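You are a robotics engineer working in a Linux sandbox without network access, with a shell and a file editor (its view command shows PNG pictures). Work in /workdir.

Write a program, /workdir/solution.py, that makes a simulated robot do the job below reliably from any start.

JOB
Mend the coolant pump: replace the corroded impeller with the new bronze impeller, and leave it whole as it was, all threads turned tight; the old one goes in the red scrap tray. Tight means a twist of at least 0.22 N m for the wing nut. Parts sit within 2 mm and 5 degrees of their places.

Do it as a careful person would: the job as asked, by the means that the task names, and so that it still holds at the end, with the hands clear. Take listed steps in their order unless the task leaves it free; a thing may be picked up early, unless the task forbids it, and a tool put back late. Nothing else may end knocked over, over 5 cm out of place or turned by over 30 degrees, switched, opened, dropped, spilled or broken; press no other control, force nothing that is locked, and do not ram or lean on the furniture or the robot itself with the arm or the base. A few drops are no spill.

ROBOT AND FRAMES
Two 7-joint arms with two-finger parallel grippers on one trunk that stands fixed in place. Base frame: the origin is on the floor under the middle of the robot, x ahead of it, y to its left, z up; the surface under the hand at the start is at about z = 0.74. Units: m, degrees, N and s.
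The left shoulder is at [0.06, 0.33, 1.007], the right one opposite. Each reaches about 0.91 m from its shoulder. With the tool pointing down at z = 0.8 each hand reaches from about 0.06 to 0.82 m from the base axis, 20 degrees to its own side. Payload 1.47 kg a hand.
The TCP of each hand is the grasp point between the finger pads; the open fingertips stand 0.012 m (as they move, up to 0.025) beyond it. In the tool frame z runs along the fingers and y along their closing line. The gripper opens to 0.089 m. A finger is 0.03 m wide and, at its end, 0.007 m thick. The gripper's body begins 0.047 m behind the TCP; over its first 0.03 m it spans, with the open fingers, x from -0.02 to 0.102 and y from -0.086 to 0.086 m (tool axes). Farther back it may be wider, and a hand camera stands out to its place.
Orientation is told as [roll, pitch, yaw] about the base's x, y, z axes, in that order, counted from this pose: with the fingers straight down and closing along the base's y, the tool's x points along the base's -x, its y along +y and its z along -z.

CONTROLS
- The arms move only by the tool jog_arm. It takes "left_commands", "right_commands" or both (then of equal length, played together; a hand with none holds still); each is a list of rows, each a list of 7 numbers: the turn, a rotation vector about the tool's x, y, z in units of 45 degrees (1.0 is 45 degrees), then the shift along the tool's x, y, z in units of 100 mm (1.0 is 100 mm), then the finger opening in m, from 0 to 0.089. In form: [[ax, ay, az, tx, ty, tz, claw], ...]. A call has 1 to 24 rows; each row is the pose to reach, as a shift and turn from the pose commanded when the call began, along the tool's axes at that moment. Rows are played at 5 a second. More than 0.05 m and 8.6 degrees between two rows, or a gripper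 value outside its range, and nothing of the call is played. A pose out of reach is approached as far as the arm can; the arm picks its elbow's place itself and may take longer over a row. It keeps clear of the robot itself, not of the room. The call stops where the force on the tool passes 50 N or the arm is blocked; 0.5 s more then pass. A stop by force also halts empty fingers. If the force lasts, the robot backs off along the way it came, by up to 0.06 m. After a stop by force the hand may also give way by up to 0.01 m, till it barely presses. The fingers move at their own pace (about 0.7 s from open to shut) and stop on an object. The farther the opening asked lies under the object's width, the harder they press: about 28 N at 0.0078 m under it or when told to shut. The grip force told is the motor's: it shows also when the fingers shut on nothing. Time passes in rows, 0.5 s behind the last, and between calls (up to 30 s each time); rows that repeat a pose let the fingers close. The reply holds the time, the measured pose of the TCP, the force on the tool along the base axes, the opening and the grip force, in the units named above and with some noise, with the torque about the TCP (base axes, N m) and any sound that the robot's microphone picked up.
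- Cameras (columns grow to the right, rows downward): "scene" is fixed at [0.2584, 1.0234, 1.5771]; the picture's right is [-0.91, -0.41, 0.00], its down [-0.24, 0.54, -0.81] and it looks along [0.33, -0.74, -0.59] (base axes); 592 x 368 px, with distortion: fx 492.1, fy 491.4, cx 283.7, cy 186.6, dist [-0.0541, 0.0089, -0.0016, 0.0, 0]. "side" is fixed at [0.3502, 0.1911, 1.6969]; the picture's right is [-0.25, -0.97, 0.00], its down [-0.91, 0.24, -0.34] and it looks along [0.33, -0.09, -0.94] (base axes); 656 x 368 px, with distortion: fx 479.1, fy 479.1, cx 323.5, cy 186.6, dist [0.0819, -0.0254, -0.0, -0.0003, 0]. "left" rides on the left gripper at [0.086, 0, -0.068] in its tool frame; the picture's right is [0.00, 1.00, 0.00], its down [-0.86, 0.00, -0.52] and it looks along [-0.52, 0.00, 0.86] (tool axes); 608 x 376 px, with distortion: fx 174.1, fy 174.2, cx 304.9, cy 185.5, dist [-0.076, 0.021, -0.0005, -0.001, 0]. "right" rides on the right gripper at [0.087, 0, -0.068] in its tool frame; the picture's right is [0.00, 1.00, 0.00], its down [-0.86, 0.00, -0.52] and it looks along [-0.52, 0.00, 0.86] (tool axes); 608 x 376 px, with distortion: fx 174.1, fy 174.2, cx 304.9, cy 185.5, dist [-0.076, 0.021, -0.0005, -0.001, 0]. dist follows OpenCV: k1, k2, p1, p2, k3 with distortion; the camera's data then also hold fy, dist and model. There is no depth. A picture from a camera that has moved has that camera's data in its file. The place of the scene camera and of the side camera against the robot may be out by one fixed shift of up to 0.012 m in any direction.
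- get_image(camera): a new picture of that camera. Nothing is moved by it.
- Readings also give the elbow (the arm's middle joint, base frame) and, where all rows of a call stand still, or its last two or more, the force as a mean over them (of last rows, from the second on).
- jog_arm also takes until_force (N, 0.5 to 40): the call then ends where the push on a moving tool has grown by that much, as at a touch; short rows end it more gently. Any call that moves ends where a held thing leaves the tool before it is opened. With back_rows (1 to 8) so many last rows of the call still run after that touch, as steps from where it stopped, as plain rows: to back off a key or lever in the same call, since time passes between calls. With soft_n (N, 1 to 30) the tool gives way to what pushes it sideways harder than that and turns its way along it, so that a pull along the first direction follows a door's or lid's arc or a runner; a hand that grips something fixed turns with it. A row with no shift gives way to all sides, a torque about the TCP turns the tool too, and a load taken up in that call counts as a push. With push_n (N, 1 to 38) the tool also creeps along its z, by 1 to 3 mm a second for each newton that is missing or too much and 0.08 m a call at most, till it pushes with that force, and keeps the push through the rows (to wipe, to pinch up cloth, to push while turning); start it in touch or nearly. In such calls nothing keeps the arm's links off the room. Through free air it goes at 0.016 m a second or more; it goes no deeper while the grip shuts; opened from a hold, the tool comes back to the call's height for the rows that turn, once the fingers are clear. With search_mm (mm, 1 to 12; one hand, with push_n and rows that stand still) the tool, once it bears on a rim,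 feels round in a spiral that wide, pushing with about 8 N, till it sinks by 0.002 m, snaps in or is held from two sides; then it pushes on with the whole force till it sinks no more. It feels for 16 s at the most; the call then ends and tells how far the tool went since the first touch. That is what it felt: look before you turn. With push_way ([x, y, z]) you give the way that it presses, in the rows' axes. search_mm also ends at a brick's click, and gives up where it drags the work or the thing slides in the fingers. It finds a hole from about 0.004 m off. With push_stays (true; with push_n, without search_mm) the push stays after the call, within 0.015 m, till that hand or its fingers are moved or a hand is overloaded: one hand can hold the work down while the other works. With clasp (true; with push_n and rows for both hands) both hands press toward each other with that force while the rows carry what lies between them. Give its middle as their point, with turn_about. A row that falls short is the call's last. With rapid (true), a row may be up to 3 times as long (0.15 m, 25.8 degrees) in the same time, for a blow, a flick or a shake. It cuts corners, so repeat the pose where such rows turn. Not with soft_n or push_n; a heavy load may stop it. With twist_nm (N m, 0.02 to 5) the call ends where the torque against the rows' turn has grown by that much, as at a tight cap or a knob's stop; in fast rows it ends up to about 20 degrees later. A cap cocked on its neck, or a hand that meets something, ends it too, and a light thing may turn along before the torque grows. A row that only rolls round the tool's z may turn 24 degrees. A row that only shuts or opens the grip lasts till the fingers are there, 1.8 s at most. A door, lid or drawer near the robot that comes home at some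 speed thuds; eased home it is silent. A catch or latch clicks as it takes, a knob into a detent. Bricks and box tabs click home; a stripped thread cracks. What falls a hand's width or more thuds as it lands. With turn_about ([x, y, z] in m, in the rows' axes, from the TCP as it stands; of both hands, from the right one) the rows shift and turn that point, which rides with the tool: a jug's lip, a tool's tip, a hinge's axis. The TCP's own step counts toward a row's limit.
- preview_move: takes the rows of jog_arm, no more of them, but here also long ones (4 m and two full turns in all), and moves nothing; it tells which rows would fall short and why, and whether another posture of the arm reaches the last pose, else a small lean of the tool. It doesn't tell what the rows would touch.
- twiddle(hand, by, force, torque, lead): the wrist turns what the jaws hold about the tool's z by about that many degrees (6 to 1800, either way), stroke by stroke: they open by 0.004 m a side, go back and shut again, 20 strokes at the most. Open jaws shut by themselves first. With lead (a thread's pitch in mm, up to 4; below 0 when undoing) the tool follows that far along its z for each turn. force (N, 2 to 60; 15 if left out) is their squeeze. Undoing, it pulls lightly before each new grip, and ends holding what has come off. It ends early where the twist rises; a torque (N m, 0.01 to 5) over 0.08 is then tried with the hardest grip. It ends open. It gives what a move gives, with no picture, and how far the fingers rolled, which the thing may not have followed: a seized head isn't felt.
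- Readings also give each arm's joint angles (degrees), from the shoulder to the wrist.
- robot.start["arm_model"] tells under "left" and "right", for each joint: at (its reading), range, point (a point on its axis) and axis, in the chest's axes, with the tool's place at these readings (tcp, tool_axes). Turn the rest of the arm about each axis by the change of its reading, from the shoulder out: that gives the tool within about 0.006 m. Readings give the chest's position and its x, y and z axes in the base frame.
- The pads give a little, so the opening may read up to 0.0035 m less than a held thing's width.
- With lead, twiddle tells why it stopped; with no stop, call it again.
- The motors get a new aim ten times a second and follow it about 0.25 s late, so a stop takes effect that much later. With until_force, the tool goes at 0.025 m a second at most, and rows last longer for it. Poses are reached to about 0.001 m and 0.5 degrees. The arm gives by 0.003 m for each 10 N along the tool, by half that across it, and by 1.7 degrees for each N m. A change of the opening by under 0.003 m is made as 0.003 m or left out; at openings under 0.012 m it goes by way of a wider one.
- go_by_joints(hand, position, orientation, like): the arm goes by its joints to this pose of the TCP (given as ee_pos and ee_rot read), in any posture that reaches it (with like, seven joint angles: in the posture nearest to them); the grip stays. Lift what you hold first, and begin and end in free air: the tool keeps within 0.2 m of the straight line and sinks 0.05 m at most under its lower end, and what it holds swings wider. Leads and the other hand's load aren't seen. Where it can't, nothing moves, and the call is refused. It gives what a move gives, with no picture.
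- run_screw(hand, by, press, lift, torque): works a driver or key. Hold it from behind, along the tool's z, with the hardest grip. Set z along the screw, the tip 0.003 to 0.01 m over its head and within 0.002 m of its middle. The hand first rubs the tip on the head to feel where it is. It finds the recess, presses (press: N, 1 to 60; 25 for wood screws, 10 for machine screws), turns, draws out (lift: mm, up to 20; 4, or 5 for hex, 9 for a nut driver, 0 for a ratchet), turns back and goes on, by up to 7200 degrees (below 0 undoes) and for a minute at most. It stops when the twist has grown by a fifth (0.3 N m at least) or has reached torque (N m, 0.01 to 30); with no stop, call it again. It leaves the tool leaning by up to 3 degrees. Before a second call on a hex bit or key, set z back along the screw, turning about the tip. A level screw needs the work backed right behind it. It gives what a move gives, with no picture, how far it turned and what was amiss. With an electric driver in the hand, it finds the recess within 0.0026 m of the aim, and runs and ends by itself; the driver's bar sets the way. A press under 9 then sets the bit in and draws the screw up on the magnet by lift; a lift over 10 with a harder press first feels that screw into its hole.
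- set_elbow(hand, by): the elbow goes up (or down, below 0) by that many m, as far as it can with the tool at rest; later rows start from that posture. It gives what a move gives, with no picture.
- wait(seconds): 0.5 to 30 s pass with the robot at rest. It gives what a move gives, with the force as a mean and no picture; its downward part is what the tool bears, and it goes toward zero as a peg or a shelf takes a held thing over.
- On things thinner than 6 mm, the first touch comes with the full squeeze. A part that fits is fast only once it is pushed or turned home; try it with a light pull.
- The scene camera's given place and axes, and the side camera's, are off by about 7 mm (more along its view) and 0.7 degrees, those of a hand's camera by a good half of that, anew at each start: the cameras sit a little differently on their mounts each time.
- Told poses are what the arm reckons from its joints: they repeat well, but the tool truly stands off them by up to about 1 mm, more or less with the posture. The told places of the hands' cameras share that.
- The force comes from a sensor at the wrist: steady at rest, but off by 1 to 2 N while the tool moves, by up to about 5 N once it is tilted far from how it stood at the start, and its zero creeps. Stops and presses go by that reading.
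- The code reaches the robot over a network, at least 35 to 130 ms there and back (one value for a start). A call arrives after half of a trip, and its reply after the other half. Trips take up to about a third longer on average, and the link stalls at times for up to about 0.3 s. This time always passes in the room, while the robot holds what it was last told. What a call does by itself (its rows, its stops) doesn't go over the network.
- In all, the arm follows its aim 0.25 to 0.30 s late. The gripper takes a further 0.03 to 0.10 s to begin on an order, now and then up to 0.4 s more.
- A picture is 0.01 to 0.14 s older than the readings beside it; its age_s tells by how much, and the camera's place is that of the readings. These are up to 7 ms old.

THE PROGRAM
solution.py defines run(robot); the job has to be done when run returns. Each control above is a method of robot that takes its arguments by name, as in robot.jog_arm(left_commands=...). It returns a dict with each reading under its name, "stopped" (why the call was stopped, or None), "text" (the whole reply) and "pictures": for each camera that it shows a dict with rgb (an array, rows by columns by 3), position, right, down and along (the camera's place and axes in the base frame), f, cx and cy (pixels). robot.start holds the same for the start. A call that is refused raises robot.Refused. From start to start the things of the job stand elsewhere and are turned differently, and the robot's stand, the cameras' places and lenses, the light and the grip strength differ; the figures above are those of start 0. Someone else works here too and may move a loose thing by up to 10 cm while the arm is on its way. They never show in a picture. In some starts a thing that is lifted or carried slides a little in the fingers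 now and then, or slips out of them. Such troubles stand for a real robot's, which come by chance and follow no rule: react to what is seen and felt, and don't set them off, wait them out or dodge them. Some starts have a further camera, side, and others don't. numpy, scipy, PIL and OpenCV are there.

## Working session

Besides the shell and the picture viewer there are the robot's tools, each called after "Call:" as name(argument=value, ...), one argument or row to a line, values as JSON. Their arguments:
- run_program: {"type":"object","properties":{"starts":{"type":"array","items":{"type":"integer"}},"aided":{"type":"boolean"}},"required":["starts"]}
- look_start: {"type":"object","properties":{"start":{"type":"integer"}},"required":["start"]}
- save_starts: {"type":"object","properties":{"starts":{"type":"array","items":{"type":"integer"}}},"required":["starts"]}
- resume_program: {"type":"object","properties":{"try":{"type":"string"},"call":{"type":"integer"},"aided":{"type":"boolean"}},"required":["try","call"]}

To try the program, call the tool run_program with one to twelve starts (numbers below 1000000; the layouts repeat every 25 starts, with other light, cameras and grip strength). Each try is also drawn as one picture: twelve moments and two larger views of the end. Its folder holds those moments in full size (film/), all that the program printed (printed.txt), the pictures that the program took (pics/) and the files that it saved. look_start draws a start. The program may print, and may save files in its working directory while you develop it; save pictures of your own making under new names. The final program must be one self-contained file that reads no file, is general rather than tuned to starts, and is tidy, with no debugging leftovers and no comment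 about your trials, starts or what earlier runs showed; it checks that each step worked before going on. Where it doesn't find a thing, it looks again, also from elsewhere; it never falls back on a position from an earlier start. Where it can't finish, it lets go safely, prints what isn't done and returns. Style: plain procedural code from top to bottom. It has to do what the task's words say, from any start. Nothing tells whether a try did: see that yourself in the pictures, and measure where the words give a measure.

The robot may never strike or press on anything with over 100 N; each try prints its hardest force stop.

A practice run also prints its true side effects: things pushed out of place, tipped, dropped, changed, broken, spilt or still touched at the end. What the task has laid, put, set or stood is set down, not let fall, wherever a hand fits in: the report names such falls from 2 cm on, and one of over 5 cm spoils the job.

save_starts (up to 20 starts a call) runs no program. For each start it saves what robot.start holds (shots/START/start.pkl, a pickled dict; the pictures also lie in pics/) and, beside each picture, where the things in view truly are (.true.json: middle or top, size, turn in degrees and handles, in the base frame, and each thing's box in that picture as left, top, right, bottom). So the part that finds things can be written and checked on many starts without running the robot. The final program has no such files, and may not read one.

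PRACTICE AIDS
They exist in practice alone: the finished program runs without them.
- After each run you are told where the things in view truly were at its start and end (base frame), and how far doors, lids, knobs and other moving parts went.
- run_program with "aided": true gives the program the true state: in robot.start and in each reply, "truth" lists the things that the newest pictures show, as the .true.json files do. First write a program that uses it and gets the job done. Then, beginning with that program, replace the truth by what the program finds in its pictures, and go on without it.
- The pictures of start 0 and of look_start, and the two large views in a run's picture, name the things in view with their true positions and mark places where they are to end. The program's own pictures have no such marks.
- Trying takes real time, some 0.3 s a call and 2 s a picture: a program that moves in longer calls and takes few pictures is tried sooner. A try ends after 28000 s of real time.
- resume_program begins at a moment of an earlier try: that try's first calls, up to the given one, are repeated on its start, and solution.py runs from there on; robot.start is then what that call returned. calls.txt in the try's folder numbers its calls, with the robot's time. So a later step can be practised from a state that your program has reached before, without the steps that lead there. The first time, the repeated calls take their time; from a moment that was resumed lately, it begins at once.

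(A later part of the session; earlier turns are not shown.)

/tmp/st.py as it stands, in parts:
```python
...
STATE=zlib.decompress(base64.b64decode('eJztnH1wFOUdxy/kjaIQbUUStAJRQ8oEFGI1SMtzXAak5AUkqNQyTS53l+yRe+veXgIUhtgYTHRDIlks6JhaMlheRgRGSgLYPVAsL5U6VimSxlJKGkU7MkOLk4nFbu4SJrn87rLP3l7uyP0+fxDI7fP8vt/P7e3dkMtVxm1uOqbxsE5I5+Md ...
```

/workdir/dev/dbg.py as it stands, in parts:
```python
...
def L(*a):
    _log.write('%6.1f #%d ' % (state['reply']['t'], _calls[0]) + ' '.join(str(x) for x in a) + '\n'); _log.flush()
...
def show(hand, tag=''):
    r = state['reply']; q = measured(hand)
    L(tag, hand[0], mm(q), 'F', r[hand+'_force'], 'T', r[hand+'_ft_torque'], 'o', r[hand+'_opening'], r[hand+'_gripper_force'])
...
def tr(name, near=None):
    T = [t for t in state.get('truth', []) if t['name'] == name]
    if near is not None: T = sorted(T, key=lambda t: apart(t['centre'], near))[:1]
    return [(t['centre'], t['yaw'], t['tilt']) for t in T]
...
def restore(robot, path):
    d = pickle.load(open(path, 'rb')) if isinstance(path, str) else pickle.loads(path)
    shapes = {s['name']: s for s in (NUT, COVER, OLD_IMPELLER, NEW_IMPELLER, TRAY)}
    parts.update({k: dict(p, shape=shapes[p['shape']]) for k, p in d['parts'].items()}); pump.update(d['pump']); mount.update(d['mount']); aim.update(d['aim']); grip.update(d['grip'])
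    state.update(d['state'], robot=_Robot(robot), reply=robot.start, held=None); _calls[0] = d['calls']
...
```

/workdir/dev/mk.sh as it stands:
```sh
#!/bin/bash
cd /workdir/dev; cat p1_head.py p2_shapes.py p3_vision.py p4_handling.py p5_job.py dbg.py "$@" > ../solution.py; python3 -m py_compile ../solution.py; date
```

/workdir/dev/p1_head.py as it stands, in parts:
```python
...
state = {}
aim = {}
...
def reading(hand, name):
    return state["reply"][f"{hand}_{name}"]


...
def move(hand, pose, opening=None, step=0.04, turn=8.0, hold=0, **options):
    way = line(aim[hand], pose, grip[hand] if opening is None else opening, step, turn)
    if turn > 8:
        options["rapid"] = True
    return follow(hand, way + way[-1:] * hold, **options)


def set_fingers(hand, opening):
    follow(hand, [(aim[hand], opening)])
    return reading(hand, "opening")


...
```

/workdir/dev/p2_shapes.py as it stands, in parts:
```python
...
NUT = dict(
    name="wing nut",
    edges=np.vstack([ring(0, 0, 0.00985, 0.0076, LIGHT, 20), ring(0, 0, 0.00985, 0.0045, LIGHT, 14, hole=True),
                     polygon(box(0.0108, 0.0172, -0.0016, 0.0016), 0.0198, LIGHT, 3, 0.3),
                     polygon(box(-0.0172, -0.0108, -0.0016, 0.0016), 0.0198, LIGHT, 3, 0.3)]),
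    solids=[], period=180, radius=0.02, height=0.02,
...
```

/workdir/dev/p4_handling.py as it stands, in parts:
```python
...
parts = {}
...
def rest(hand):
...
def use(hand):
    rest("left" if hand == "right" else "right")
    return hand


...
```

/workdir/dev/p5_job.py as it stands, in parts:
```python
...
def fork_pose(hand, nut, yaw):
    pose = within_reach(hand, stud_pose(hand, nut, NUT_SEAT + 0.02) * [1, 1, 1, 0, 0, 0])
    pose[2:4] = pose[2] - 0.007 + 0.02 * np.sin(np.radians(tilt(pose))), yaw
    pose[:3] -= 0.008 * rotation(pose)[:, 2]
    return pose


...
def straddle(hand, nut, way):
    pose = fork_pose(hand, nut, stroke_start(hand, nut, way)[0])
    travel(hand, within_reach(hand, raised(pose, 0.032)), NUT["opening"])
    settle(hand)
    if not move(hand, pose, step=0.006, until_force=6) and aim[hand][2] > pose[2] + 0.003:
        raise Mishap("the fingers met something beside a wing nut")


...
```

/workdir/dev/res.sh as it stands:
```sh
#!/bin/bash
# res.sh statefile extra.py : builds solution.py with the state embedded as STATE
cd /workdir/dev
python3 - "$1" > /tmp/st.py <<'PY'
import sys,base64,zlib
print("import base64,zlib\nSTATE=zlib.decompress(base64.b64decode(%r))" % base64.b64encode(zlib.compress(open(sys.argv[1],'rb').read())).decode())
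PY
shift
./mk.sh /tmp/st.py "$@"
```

```bash
cd /workdir; cut -c1-1100 runs/019_start0/log.txt; cat runs/019_start0/printed.txt
```

```text
 807.4 #345 at 172.0
 813.2 #347    !! jog_arm ['stopped in row 5 (left hand): the torque grew by the amount asked; the commanded pose is now the measured one']
 814.8 #347   spin -120 (0.15,) -> True turned -18 wing -10 [([0.726, 0.13, 0.822], 166.0, 0)]
 814.8 #347       l [728.6 129.8 817.7|139.7 0.0 -0.3] F [3.2, -1.0, 0.7] T [-0.11, -0.01, 0.5] o 0.0183 17.0
 816.0 #348 held l [727.4 130.4 817.3|139.1 0.1 -0.2] F [-0.5, 0.2, 0.7] T [-0.02, -0.06, -0.01] o 0.0229 0.2
 833.2 #362 creep -1 1:-0.01(166) 2:-0.02(166) 3:-0.01(166) 4:0.13(166) 5:0.23(166) 6:-0.02(164) 7:-0.02(160) 8:0.01(160) 9:0.06(160) 10:0.15(160) 11:0.22(160) 12:0.05(157) 13:0.05(157) 14:0.50(157)
 833.2 #363    !! jog_arm ['stopped in row 3 (left hand): the held thing left the tool; the commanded pose is now the measured one']
 834.1 #363 held l [725.8 131.3 816.7|125.1 0.1 0.3] F [-1.2, 0.0, 0.5] T [-0.02, -0.03, 0.06] o 0.022 2.9
 836.4 #365   fingers 0.046 l [725.7 131.1 816.5|140.0 0.0 0.4] F [-0.6, 0.3, 0.5] T [-0.04, -0.08, -0.02] o 0.0459 0.0
 843.5 #371 at 103.0
 849.1 #373    !! jog_arm ['stopped in row 4 (left hand): the torque grew by the amount asked; the commanded pose is now the measured one']
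 850.4 #373   spin -120 (0.15,) -> True turned -15 wing -79 [([0.627, 0.187, 0.822], 99.0, 0)]
 850.4 #373       l [627.5 186.2 817.5|71.2 0.0 0.0] F [-1.0, -0.5, 0.5] T [0.05, -0.12, -0.02] o 0.0201 0.0
 851.6 #374 held l [627.9 187.0 817.9|70.8 0.0 0.0] F [-0.9, 0.2, 0.5] T [-0.01, -0.05, -0.01] o 0.0208 0.4
 889.7 #404    !! jog_arm ['stopped in row 2 (left hand): the held thing left the tool; the commanded pose is now the measured one']
 890.9 #404 creep -1 1:0.02(99) 2:0.05(99) 3:0.09(99) 4:0.00(95) 5:0.03(95) 6:0.04(95) 7:0.06(95) 8:0.01(92) 9:0.02(92) 10:0.04(92) 11:0.09(92) 12:0.07(90) 13:-0.02(89) 14:-0.02(84) 15:-0.02(84) 16:-0.01(84) 17:0.06(84) 18:0.11(84) 19:0.16(84) 20:0.19(84) 21:0.03(81) 22:0.04(80) 23:0.09(80) 24:0.07(78) 25:0.14(78) 26:0.03(76) 27:0.07(76) 28:0.10(76) 29:0.12(75) 30:0.14(74)
 890.9 #405    !! jog_arm ['stopped in row 5 (left hand): the held thing left the tool; the commanded pose is now the measured one']
 892.2 #405 held l [628.2 189.4 817.7|41.0 -0.1 -0.1] F [-0.2, 0.6, 0.6] T [-0.08, -0.06, 0.27] o 0.0229 9.7
 894.3 #407   fingers 0.046 l [628.4 189.0 818.0|55.9 -0.3 -0.2] F [-0.6, 0.3, 0.5] T [-0.04, -0.08, -0.02] o 0.0459 0.1
 901.9 #413 at 177.0
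 907.5 #415    !! jog_arm ['stopped in row 5 (left hand): the torque grew by the amount asked; the commanded pose is now the measured one']
 909.2 #415   spin -120 (0.15,) -> True turned -19 wing -6 [([0.627, 0.073, 0.822], 174.0, 0)]
 909.2 #415       l [629.0 72.9 817.0|144.0 0.1 -0.1] F [-0.3, 0.1, 0.2] T [-0.02, -0.04, -0.02] o 0.0248 0.1
 910.4 #416 held l [629.2 73.2 816.9|143.9 0.2 -0.1] F [-0.2, 1.1, 0.5] T [-0.02, -0.06, 0.0] o 0.0208 0.2
 941.4 #440 creep -1 1:0.05(174) 2:0.12(174) 3:-0.02(168) 4:-0.02(168) 5:-0.02(168) 6:0.00(168) 7:0.06(168) 8:-0.02(166) 9:-0.02(163) 10:-0.02(163) 11:-0.01(163) 12:0.02(163) 13:0.12(162) 14:-0.03(159) 15:0.04(159) 16:0.09(159) 17:-0.02(157) 18:0.03(157) 19:0.05(155) 20:0.09(155) 21:-0.02(153) 22:0.12(153) 23:0.08(152) 24:0.48(152)
 941.4 #441    !! jog_arm ['stopped in row 3 (left hand): the held thing left the tool; the commanded pose is now the measured one']
 942.3 #441 held l [627.9 73.1 817.2|120.2 0.1 -0.2] F [-0.6, 0.0, 1.0] T [-0.04, -0.04, 0.08] o 0.022 3.2
 944.8 #443   fingers 0.046 l [627.8 73.4 817.0|135.3 0.1 -0.1] F [-0.7, 0.3, 0.2] T [-0.04, -0.09, -0.02] o 0.0456 0.1
 951.7 #449 at 156.0
 951.7 #450    !! jog_arm ['stopped in row 21 (left hand): the torque grew by the amount asked; the commanded pose is now the measured one']
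 956.5 #450   spin -120 (0.15,) -> True turned -1 wing -25 [([0.726, 0.13, 0.822], 156.0, 0)]
 956.5 #450       l [727.3 130.2 816.9|125.0 0.1 -0.1] F [0.0, -0.7, 0.3] T [-0.06, -0.09, 0.06] o 0.022 2.3
 957.7 #451 held l [727.3 130.2 816.9|125.0 0.1 -0.1] F [0.5, -0.9, 0.5] T [-0.06, -0.08, 0.07] o 0.022 2.4
 960.5 #454    !! jog_arm ['stopped in row 2 (left hand): the held thing left the tool; the commanded pose is now the measured one']
 962.1 #454 creep -1 1:0.12(156) 2:0.32(156) 2:0.79(153)
 962.1 #455    !! jog_arm ['stopped in row 2 (left hand): the held thing left the tool; the commanded pose is now the measured one']
 962.9 #455 held l [727.2 130.7 817.3|123.4 -0.2 0.1] F [-0.9, -0.1, 0.3] T [-0.02, -0.1, -0.01] o 0.0217 0.1
 965.2 #457   fingers 0.046 l [727.1 130.8 816.9|138.3 -0.2 0.2] F [-0.6, 0.3, 0.5] T [-0.05, -0.08, -0.02] o 0.0465 0.0
 972.6 #463 at 74.0
 972.6 #464    !! jog_arm ['stopped in row 20 (left hand): the torque grew by the amount asked; the commanded pose is now the measured one']
 977.5 #464   spin -120 (0.15,) -> True turned 0 wing 71 [([0.627, 0.187, 0.822], 73.0, 0)]
 977.5 #464       l [627.4 188.3 816.9|221.8 0.0 0.0] F [-1.8, 0.7, 0.6] T [-0.02, -0.09, 0.67] o 0.022 19.1
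 977.5 #465    !! jog_arm ['stopped in row 3 (left hand): the held thing left the tool; the commanded pose is now the measured one']
 978.3 #465 held l [627.2 187.4 817.3|220.9 0.1 0.1] F [-2.2, 0.3, 0.6] T [-0.01, -0.07, 0.07] o 0.022 2.1
 979.9 #467    !! jog_arm ['stopped in row 2 (left hand): the held thing left the tool; the commanded pose is now the measured one']
 981.5 #468    !! jog_arm ['stopped in row 2 (left hand): the held thing left the tool; the commanded pose is now the measured one']
 982.6 #469    !! jog_arm ['stopped in row 2 (left hand): the held thing left the tool; the commanded pose is now the measured one']
 984.0 #470    !! jog_arm ['stopped in row 2 (left hand): the held thing left the tool; the commanded pose is now the measured one']
 985.6 #471    !! jog_arm ['stopped in row 2 (left hand): the held thing left the tool; the commanded pose is now the measured one']
 989.2 #472 creep -1 1:0.22(72) 2:0.08(71) 2:0.27(71) 3:0.16(71) 4:0.14(69) 4:-0.02(68) 5:0.66(68)
 989.2 #473    !! jog_arm ['stopped in row 2 (left hand): the held thing left the tool; the commanded pose is now the measured one']
 990.0 #473 held l [628.6 189.2 817.5|215.8 0.0 0.0] F [-2.2, 0.8, 2.3] T [-0.06, -0.15, 0.49] o 0.022 15.7
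 992.3 #475   fingers 0.046 l [628.6 189.3 817.3|230.7 -0.1 -0.1] F [-0.8, 0.3, 0.5] T [-0.05, -0.11, -0.01] o 0.0456 0.0
 999.3 #481 at 151.0
 999.3 #482    !! jog_arm ['stopped in row 21 (left hand): the torque grew by the amount asked; the commanded pose is now the measured one']
1004.1 #482   spin -120 (0.15,) -> True turned -1 wing -31 [([0.627, 0.073, 0.822], 151.0, 0)]
1004.1 #482       l [628.9 72.0 817.4|119.3 -0.1 0.0] F [0.4, -1.6, 0.6] T [-0.07, -0.12, 0.42] o 0.0217 15.7
1004.1 #483    !! jog_arm ['stopped in row 3 (left hand): the held thing left the tool; the commanded pose is now the measured one']
1005.2 #483 held l [628.2 72.9 817.8|118.8 -0.1 0.2] F [-2.2, 0.0, 1.5] T [-0.04, -0.12, 0.59] o 0.0223 16.8
1005.2 #484    !! jog_arm ['stopped in row 2 (left hand): the held thing left the tool; the commanded pose is now the measured one']
1006.7 #484 creep -1 -1:0.85(150)
1006.7 #485    !! jog_arm ['stopped in row 2 (left hand): the held thing left the tool; the commanded pose is now the measured one']
1007.4 #485 held l [628.0 73.2 817.4|118.5 -0.1 0.2] F [-1.3, -0.2, 0.6] T [-0.01, -0.13, 0.56] o 0.0223 15.9
1009.7 #487   fingers 0.046 l [628.0 73.2 817.3|133.4 -0.2 0.2] F [-0.6, 0.2, 0.4] T [-0.03, -0.08, -0.02] o 0.0459 0.1
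1017.6 #494   fingers 0.021 l [727.1 131.0 817.0|153.2 0.0 0.0] F [-0.8, 0.2, 0.7] T [-0.02, -0.11, -0.01] o 0.0211 0.2
1064.1 #535 creep 1 1:-0.02(153) 2:-0.02(153) 3:-0.01(153) 4:-0.02(153) 5:-0.02(153) 6:-0.01(153) 7:-0.02(153) 8:-0.02(153) 9:-0.02(153) 10:-0.01(153) 11:-0.02(153) 12:-0.02(153) 13:-0.02(153) 14:-0.03(153) 15:-0.08(153) 16:-0.02(157) 17:-0.03(157) 18:-0.04(157) 19:-0.08(157) 20:-0.02(157) 21:-0.02(163) 22:-0.02(163) 23:-0.03(163) 24:-0.05(163) 25:-0.08(163) 26:-0.14(163) 27:-0.06(165) 28:-0.05(168) 29:-0.08(168) 30:-0.12(168) 31:-0.13(168) 32:-0.02(178) 33:-0.02(178) 34:-0.03(178) 35:-0.02(178) 36:-0.02(178) 37:-0.02(178) 38:-0.02(178) 39:-0.06(178) 40:-0.10(178)
1066.4 #537   fingers 0.046 l [727.2 130.7 817.3|194.4 0.0 0.2] F [-0.7, -0.1, 0.7] T [0.03, -0.1, -0.02] o 0.0459 0.0
1073.7 #543   fingers 0.021 l [628.1 187.8 817.7|245.5 -0.3 0.1] F [-0.6, 0.3, 0.6] T [-0.03, -0.09, -0.01] o 0.0211 0.1
1090.0 #559    !! jog_arm ['stopped in row 2 (left hand): the held thing left the tool; the commanded pose is now the measured one']
1091.4 #560    !! jog_arm ['stopped in row 2 (left hand): the held thing left the tool; the commanded pose is now the measured one']
1092.5 #561    !! jog_arm ['stopped in row 2 (left hand): the held thing left the tool; the commanded pose is now the measured one']
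1152.8 #614 creep -1 1:-0.02(68) 2:-0.02(68) 3:-0.02(68) 4:-0.02(68) 5:-0.02(68) 6:-0.02(68) 7:-0.02(68) 8:-0.02(68) 9:-0.02(68) 10:-0.01(68) 11:-0.01(68) 12:0.03(68) 13:0.08(68) 14:-0.02(68) 15:0.21(67) 16:0.47(67) 16:0.33(67) 17:0.47(67) 18:0.55(67) 19:0.56(66) 20:0.58(66) 21:0.49(66) 22:0.54(65) 23:0.59(65) 24:0.59(65) 25:0.47(64) 26:0.54(64) 27:0.52(64) 28:0.56(63) 29:0.60(63) 30:0.56(63) 31:0.41(62) 32:0.49(62) 33:0.53(62) 34:0.48(62) 35:0.60(61) 36:0.55(61) 37:0.58(61) 38:0.65(60) 39:0.66(60) 40:0.63(60) 41:0.69(60) 42:0.70(59) 43:0.82(59) 44:0.79(58) 45:0.81(58) 46:0.80(57) 47:0.81(57) 48:0.86(57) 49:0.80(56) 50:0.83(56) 51:0.82(55) 52:0.78(55) 53:0.78(55) 54:0.80(54) 55:0.82(54) 56:0.82(54) 57:0.83(53) 58:0.86(53) 59:0.81(53) 60:0.83(52) 61:0.81(52) 62:0.78(52) 63:0.77(51) 64:0.78(51) 65:0.75(51) 66:0.77(50) 67:0.75(50) 68:0.75(50) 69:0.75(50)
1155.1 #616   fingers 0.046 l [628.4 188.1 817.5|175.4 -0.2 0.0] F [-0.6, 0.6, 0.5] T [-0.08, -0.09, -0.02] o 0.0459 0.0
```

```bash
cd /workdir/dev && cat > e15.py <<'EOF'
def TW(hand): return reading(hand, 'ft_torque')[2]
def ny(nut): 
    t = tr('wing nut', nut['pose']); return t[0][1] if t else -999
def creep(hand, nut, way, until, n, step=2.0):
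    out = []; y0 = aim[hand][3]
    for k in range(n):
        move(hand, fork_pose(hand, nut, aim[hand][3] + way * step), hold=1)
        out.append('%.0f:%.2f(%d,%.1f)' % (way * (aim[hand][3] - y0), TW(hand), ny(nut), reading(hand, 'opening') * 1000))
        if 'crack' in state['reply']['text'] or abs(TW(hand)) > until: break
    L('creep', way, ' '.join(out)); show(hand)
def run(robot):
    restore(robot, STATE); state['truth'] = []
    hand = use(state['main'])
    nuts = [parts[k] for k in range(3)]
    nut = nuts[0]
    straddle(hand, nut, -1); L('at', ny(nut)); set_fingers(hand, 0.0)
    creep(hand, nut, -1, 0.45, 40)
    creep(hand, nut, 1, 0.9, 35)
    set_fingers(hand, NUT['opening'])
    for nut in nuts[1:]:
        straddle(hand, nut, -1); L('at', ny(nut)); set_fingers(hand, 0.0)
        for k in range(3):
            r = move(hand, fork_pose(hand, nut, aim[hand][3] - 72), turn=3, twist_nm=0.3); show(hand, 'turned %s %s' % (r, ny(nut)))
            move(hand, aim[hand], hold=2); show(hand, 'held')
            if not r: break
        creep(hand, nut, -1, 0.4, 10, 1.0)
        if nut is nuts[2]: creep(hand, nut, -1, 2.0, 40, 3.0)
        set_fingers(hand, NUT['opening'])
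    rest(hand)
EOF
./res.sh /workdir/runs/018_start0/st_339.pkl e15.py
```

```text
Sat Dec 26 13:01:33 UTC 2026
```

Call:
resume_program(
  try="runs/018_start0",
  call=339,
  aided=true,
)

```text
start 0: the program ran to its end; ended at 967 s after 147 calls; force stops 0; side effects: none; picture: runs/020_start0/film.png
truly, at the start (base frame, m): bronze impeller middle [0.712, 0.372, 0.754], turned -107.0 degrees; pump cover middle [0.671, 0.13, 0.824], turned -90.0 degrees; wing nut middle [0.726, 0.13, 0.822], turned -90.0 degrees; wing nut middle [0.627, 0.187, 0.822], turned -90.0 degrees; wing nut middle [0.627, 0.073, 0.822], turned -90.0 degrees; corroded impeller middle [0.66, 0.13, 0.797], turned -90.0 degrees; scrap top [0.677, -0.083, 0.744], turned -102.0 degrees
truly, at the end (base frame, m): pump cover middle [0.672, 0.13, 0.824], turned -90.0 degrees; wing nut middle [0.726, 0.13, 0.822], turned -171.0 degrees; wing nut middle [0.627, 0.187, 0.822], turned 90.0 degrees; wing nut middle [0.627, 0.073, 0.822], turned 111.0 degrees; corroded impeller middle [0.682, -0.084, 0.758], turned -104.0 degrees; scrap top [0.677, -0.083, 0.744], turned -102.0 degrees
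```

```bash
cd /workdir; cut -c1-1100 runs/020_start0/log.txt; cat runs/020_start0/printed.txt
```

```text
 807.4 #345 at 172.0
 808.7 #346   fingers 0.000 l [727.0 130.9 817.5|187.4 0.1 0.0] F [-0.7, 0.1, 0.9] T [-0.05, -0.07, 0.0] o 0.0155 28.0
 833.9 #370 creep -1 2:0.20(172,15.5) 4:0.15(172,15.5) 6:0.17(172,15.5) 8:0.16(172,16.1) 10:0.14(172,16.1) 12:0.11(172,16.1) 14:0.12(172,16.1) 16:0.07(172,16.1) 18:0.08(172,16.1) 20:0.06(172,16.1) 22:0.02(172,16.1) 24:0.02(172,15.5) 26:0.02(172,15.5) 28:-0.01(172,15.5) 30:-0.02(172,15.5) 32:-0.04(172,15.2) 34:-0.04(172,15.2) 36:0.18(172,14.9) 38:0.38(171,15.2) 40:0.36(169,15.2) 42:0.36(167,15.2) 44:0.41(166,15.2) 46:0.44(164,15.5) 48:0.49(162,15.5)
 833.9 #370  l [726.8 130.7 817.5|140.2 -0.2 0.2] F [-1.5, -0.1, 1.1] T [-0.09, -0.33, 0.49] o 0.0155 27.3
 870.6 #405 creep 1 2:0.04(162,14.9) 4:-0.24(162,15.2) 6:-0.15(162,15.2) 8:-0.25(162,15.2) 10:-0.18(162,15.5) 12:-0.17(163,15.5) 14:-0.14(163,15.5) 16:-0.14(163,15.5) 18:-0.17(163,16.1) 20:-0.13(163,16.1) 22:-0.11(163,16.1) 24:-0.14(163,16.1) 26:-0.10(163,16.1) 28:-0.08(163,16.1) 30:-0.06(163,16.1) 32:-0.06(163,16.1) 34:-0.05(163,15.5) 36:-0.05(163,15.5) 38:0.01(163,15.5) 40:-0.01(163,15.2) 42:0.04(163,15.2) 44:-0.11(163,15.2) 46:-0.33(164,15.2) 48:-0.35(166,15.2) 50:-0.33(168,15.2) 52:-0.31(170,15.2) 54:-0.32(172,15.2) 56:-0.27(174,15.2) 58:-0.24(176,15.2) 60:-0.22(178,15.2) 62:-0.22(-180,15.2) 64:-0.20(-178,15.2) 66:-0.16(-176,15.2) 68:-0.16(-174,15.2) 70:-0.15(-172,15.2)
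 870.6 #405  l [727.0 131.2 817.5|208.9 0.3 -0.1] F [-0.4, 0.0, 0.5] T [0.04, -0.09, -0.15] o 0.0152 27.4
 871.8 #406   fingers 0.046 l [727.1 131.1 817.6|209.5 -0.2 -0.2] F [-0.5, 0.2, 0.4] T [-0.02, -0.06, -0.02] o 0.0459 0.1
 878.1 #411 at 103.0
 879.4 #412   fingers 0.000 l [627.7 187.6 817.2|116.4 -0.1 -0.0] F [-2.9, -0.3, 0.5] T [-0.03, -0.04, 0.0] o 0.0155 28.4
 879.4 #413    !! jog_arm ['stopped in row 14 (left hand): the torque grew by the amount asked; the commanded pose is now the measured one']
 883.3 #413 turned False 98.0 l [627.3 187.6 817.0|77.6 -0.1 0.1] F [-1.7, -0.1, 0.5] T [-0.04, 0.01, -0.17] o 0.0149 28.1
 884.6 #414 held l [627.3 187.6 817.0|77.8 -0.1 0.1] F [0.2, 0.1, 0.6] T [-0.12, -0.03, -0.05] o 0.0152 28.1
 895.0 #424 creep -1 1:0.19(98,14.9) 2:0.19(97,14.9) 3:0.19(96,15.2) 4:0.23(95,15.2) 5:0.32(94,15.2) 6:0.20(94,15.2) 7:0.31(93,15.2) 8:0.24(92,15.2) 9:0.29(91,15.2) 10:0.26(90,15.2)
 895.0 #424  l [627.4 187.6 817.0|68.3 0.0 0.3] F [-3.7, -1.5, 0.8] T [0.08, 0.05, 0.26] o 0.0152 27.5
 896.3 #425   fingers 0.046 l [628.3 188.3 816.8|67.8 0.3 -0.1] F [-0.7, 0.4, 0.3] T [-0.05, -0.09, -0.01] o 0.0465 0.0
 903.8 #431 at 177.0
 905.0 #432   fingers 0.000 l [628.4 73.8 817.3|193.5 -0.0 0.1] F [-0.5, 0.4, 0.4] T [0.0, -0.06, 0.01] o 0.0152 28.2
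 905.0 #433    !! jog_arm ['stopped in row 15 (left hand): the torque grew by the amount asked; the commanded pose is now the measured one']
 908.9 #433 turned False 173.0 l [628.5 73.2 817.4|154.6 0.0 0.0] F [-0.1, 0.1, 0.3] T [-0.12, -0.1, -0.19] o 0.0152 28.4
 910.1 #434 held l [628.5 73.2 817.4|154.9 -0.1 0.0] F [-0.8, 0.1, 0.7] T [0.03, -0.08, -0.12] o 0.0152 28.2
 919.5 #443 creep -1 1:0.08(174,15.2) 2:0.18(174,15.2) 3:0.25(173,15.2) 4:0.34(172,15.2) 5:0.36(171,15.2) 6:0.36(171,15.2) 7:0.39(170,15.2) 8:0.34(169,15.2) 9:0.41(168,15.2)
 919.5 #443  l [628.2 73.2 817.4|146.8 -0.3 0.2] F [0.6, -0.8, 0.6] T [-0.17, -0.15, 0.41] o 0.0152 27.8
 961.5 #483 creep -1 3:0.43(165,15.2) 6:0.44(162,15.2) 9:0.59(160,15.5) 12:0.67(157,15.5) 15:0.63(154,15.5) 18:0.72(151,15.5) 21:0.75(149,16.1) 24:0.79(146,16.1) 27:0.88(143,16.1) 30:0.88(141,16.4) 33:0.97(138,16.4) 36:0.98(136,17.0) 39:1.03(134,17.7) 42:1.05(132,18.0) 45:1.09(130,18.9) 48:1.16(128,19.5) 51:1.22(126,20.1) 54:1.23(124,20.8) 57:1.24(122,21.7) 60:1.28(120,22.3) 63:1.34(118,22.9) 66:1.43(116,23.6) 69:1.46(114,24.5) 72:0.94(113,24.8) 75:0.92(113,26.0) 78:0.90(113,26.7) 81:0.89(112,27.9) 84:0.83(112,29.1) 87:0.82(112,30.1) 90:0.81(112,30.7) 93:0.53(112,25.1) 96:0.54(111,25.1) 99:0.50(111,25.7) 102:0.47(111,25.1) 105:0.46(111,26.0) 108:0.48(111,26.4) 111:0.43(111,26.7) 114:0.46(111,26.7) 117:0.40(111,26.7) 120:0.47(111,26.7)
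 961.5 #483  l [616.0 61.5 817.8|25.6 -0.2 1.3] F [-20.6, -6.8, 6.1] T [0.04, 0.35, 0.47] o 0.0267 27.9
 963.0 #484   fingers 0.046 l [616.3 61.2 817.7|25.8 -0.0 1.4] F [-1.9, -1.0, 0.3] T [-0.06, -0.07, 0.02] o 0.0459 0.0
```

```bash
cd /workdir && tail -22 runs/018_start21/log.txt | cut -c1-700; cat runs/018_start21/printed.txt; tail -14 runs/018_start21/calls.txt | cut -c1-300
```

```text
 365.3 #140      fit wing nut [407.3 -60.0 764.0|2348.4 -0.7 0.7] d [0.1 0.  0.4] q 0.83 
 365.3 #140   grip [-0.2 0.0 -3.1|2340.0 0.0 0.1] -> [-0.2 0.0 -3.1|2340.0 0.0 0.1] [([0.407, -0.059, 0.774], -170.0, 0)]
 369.2 #142   lower True sank 9.6 r [407.9 -59.6 742.3|6.0 0.0 0.0] F [-0.1, -0.1, 0.3] T [-0.02, 0.0, 0.01] o 0.016 27.6
 370.2 #143   fingers 0.046 r [407.9 -59.6 742.2|6.0 0.0 0.0] F [0.0, 0.0, -0.1] T [0.0, 0.01, 0.01] o 0.046 0.1
 371.0 #144   released wing nut [407.7 -59.6 739.2|2346.0 -0.0 0.1] [([0.408, -0.059, 0.75], -170.0, 0)]
 371.0 #144 STEP park
 371.0 #144   plan cover [611.1 -21.0 802.8|-0.7 0.0 0.0] ('right', '[611.1 -21.0 818.8|-0.7 0.0 0.0]', '[436.0 -320.0 754.8|-30.7 0.0 0.0]') cpu 0.2
 380.2 #151   fingers 0.000 r [611.2 -20.8 818.8|-0.8 0.2 -0.0] F [-0.6, -0.6, 0.3] T [0.18, -0.09, 0.03] o 0.0441 27.6
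 387.3 #157    look 12 right
 387.3 #157      fit cover [435.4 -319.6 763.0|-30.5 0.1 -0.1] d [-0.5  0.3 -0.7] q 0.87 
 387.3 #157   grip [-0.1 -0.0 -16.0|0.1 -0.2 -0.0] -> [-0.7 -0.0 -16.7|0.2 0.0 0.2] [([0.445, -0.324, 0.784], -120.0, 0)]
 391.4 #159   lower True sank 9.8 r [436.5 -320.5 755.7|-30.7 0.0 -0.1] F [-0.3, -0.2, -2.5] T [0.03, -0.04, 0.01] o 0.0441 27.8
 392.3 #160   fingers 0.068 r [436.6 -320.5 755.8|-30.7 -0.0 -0.2] F [-0.3, 0.0, -0.2] T [-0.01, -0.04, 0.01] o 0.0676 0.1
 393.3 #161   released cover [435.9 -320.1 739.0|-30.5 0.1 -0.0] [([0.446, -0.325, 0.76], -120.0, 0)]
 393.3 #161 STEP scrap_old_impeller
 393.3 #161   plan corroded impeller [611.1 -21.0 781.8|-0.7 0.0 0.0] ('right', '[611.1 -21.0 797.8|-0.7 0.0 0.0]', '[606.2 -244.9 755.7|-25.3 0.0 -0.3]') cpu 0.2
 404.2 #169   fingers 0.000 r [611.1 -21.1 798.0|-0.7 -0.1 -0.1] F [0.1, -1.2, 0.4] T [-0.05, 0.0, 0.0] o 0.0239 27.7
 404.2 #170    !! jog_arm ['stopped in row 10 (right hand): the held thing left the tool; the commanded pose is now the measured one']
 407.4 #171 RECOVER <run_path>.Mishap: the corroded impeller slipped out of the fingers [('bronze impeller', [0.474, 0.015, 0.754], 0), ('pump cover', [0.446, -0.325, 0.76], 0), ('wing nut', [0.471, -0.115, 0.75], 0), ('wing nut', [0.503, 0.117, 0.75], 0), ('wing nut', [0.408, -0.059, 0.75], 0), ('corroded impeller', [0.61, -0.02, 0.797], 0), ('red scrap tray', [0.61, -0.238, 0.755], 0)]
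 409.3 #173   fingers 0.046 r [611.3 -21.5 832.5|-0.7 -0.0 -0.1] F [-0.3, 0.1, 0.2] T [-0.02, -0.03, 0.01] o 0.046 0.1
 410.3 #174   plan corroded impeller [611.1 -21.0 738.8|-0.7 0.0 0.0] None cpu 0.6
 410.3 #174 RECOVER <run_path>.Trouble: the corroded impeller cannot be gripped where it lies [('bronze impeller', [0.474, 0.015, 0.754], 0), ('pump cover', [0.446, -0.325, 0.76], 0), ('wing nut', [0.471, -0.115, 0.75], 0), ('wing nut', [0.503, 0.117, 0.75], 0), ('wing nut', [0.408, -0.059, 0.75], 0), ('corroded impeller', [0.61, -0.02, 0.797], 0), ('red scrap tray', [0.61, -0.238, 0.755], 0)]
the corroded impeller slipped out of the fingers; trying again
Not done: the corroded impeller cannot be gripped where it lies
163 397.4 s jog_arm
164 399.0 s jog_arm
165 399.7 s go_by_joints
166 400.5 s jog_arm
167 401.4 s jog_arm
168 403.0 s jog_arm
169 404.2 s jog_arm
170 406.6 s jog_arm
171 407.4 s jog_arm
172 408.1 s jog_arm
173 409.3 s jog_arm
174 410.3 s jog_arm
175 411.6 s jog_arm
176 415.6 s jog_arm
```

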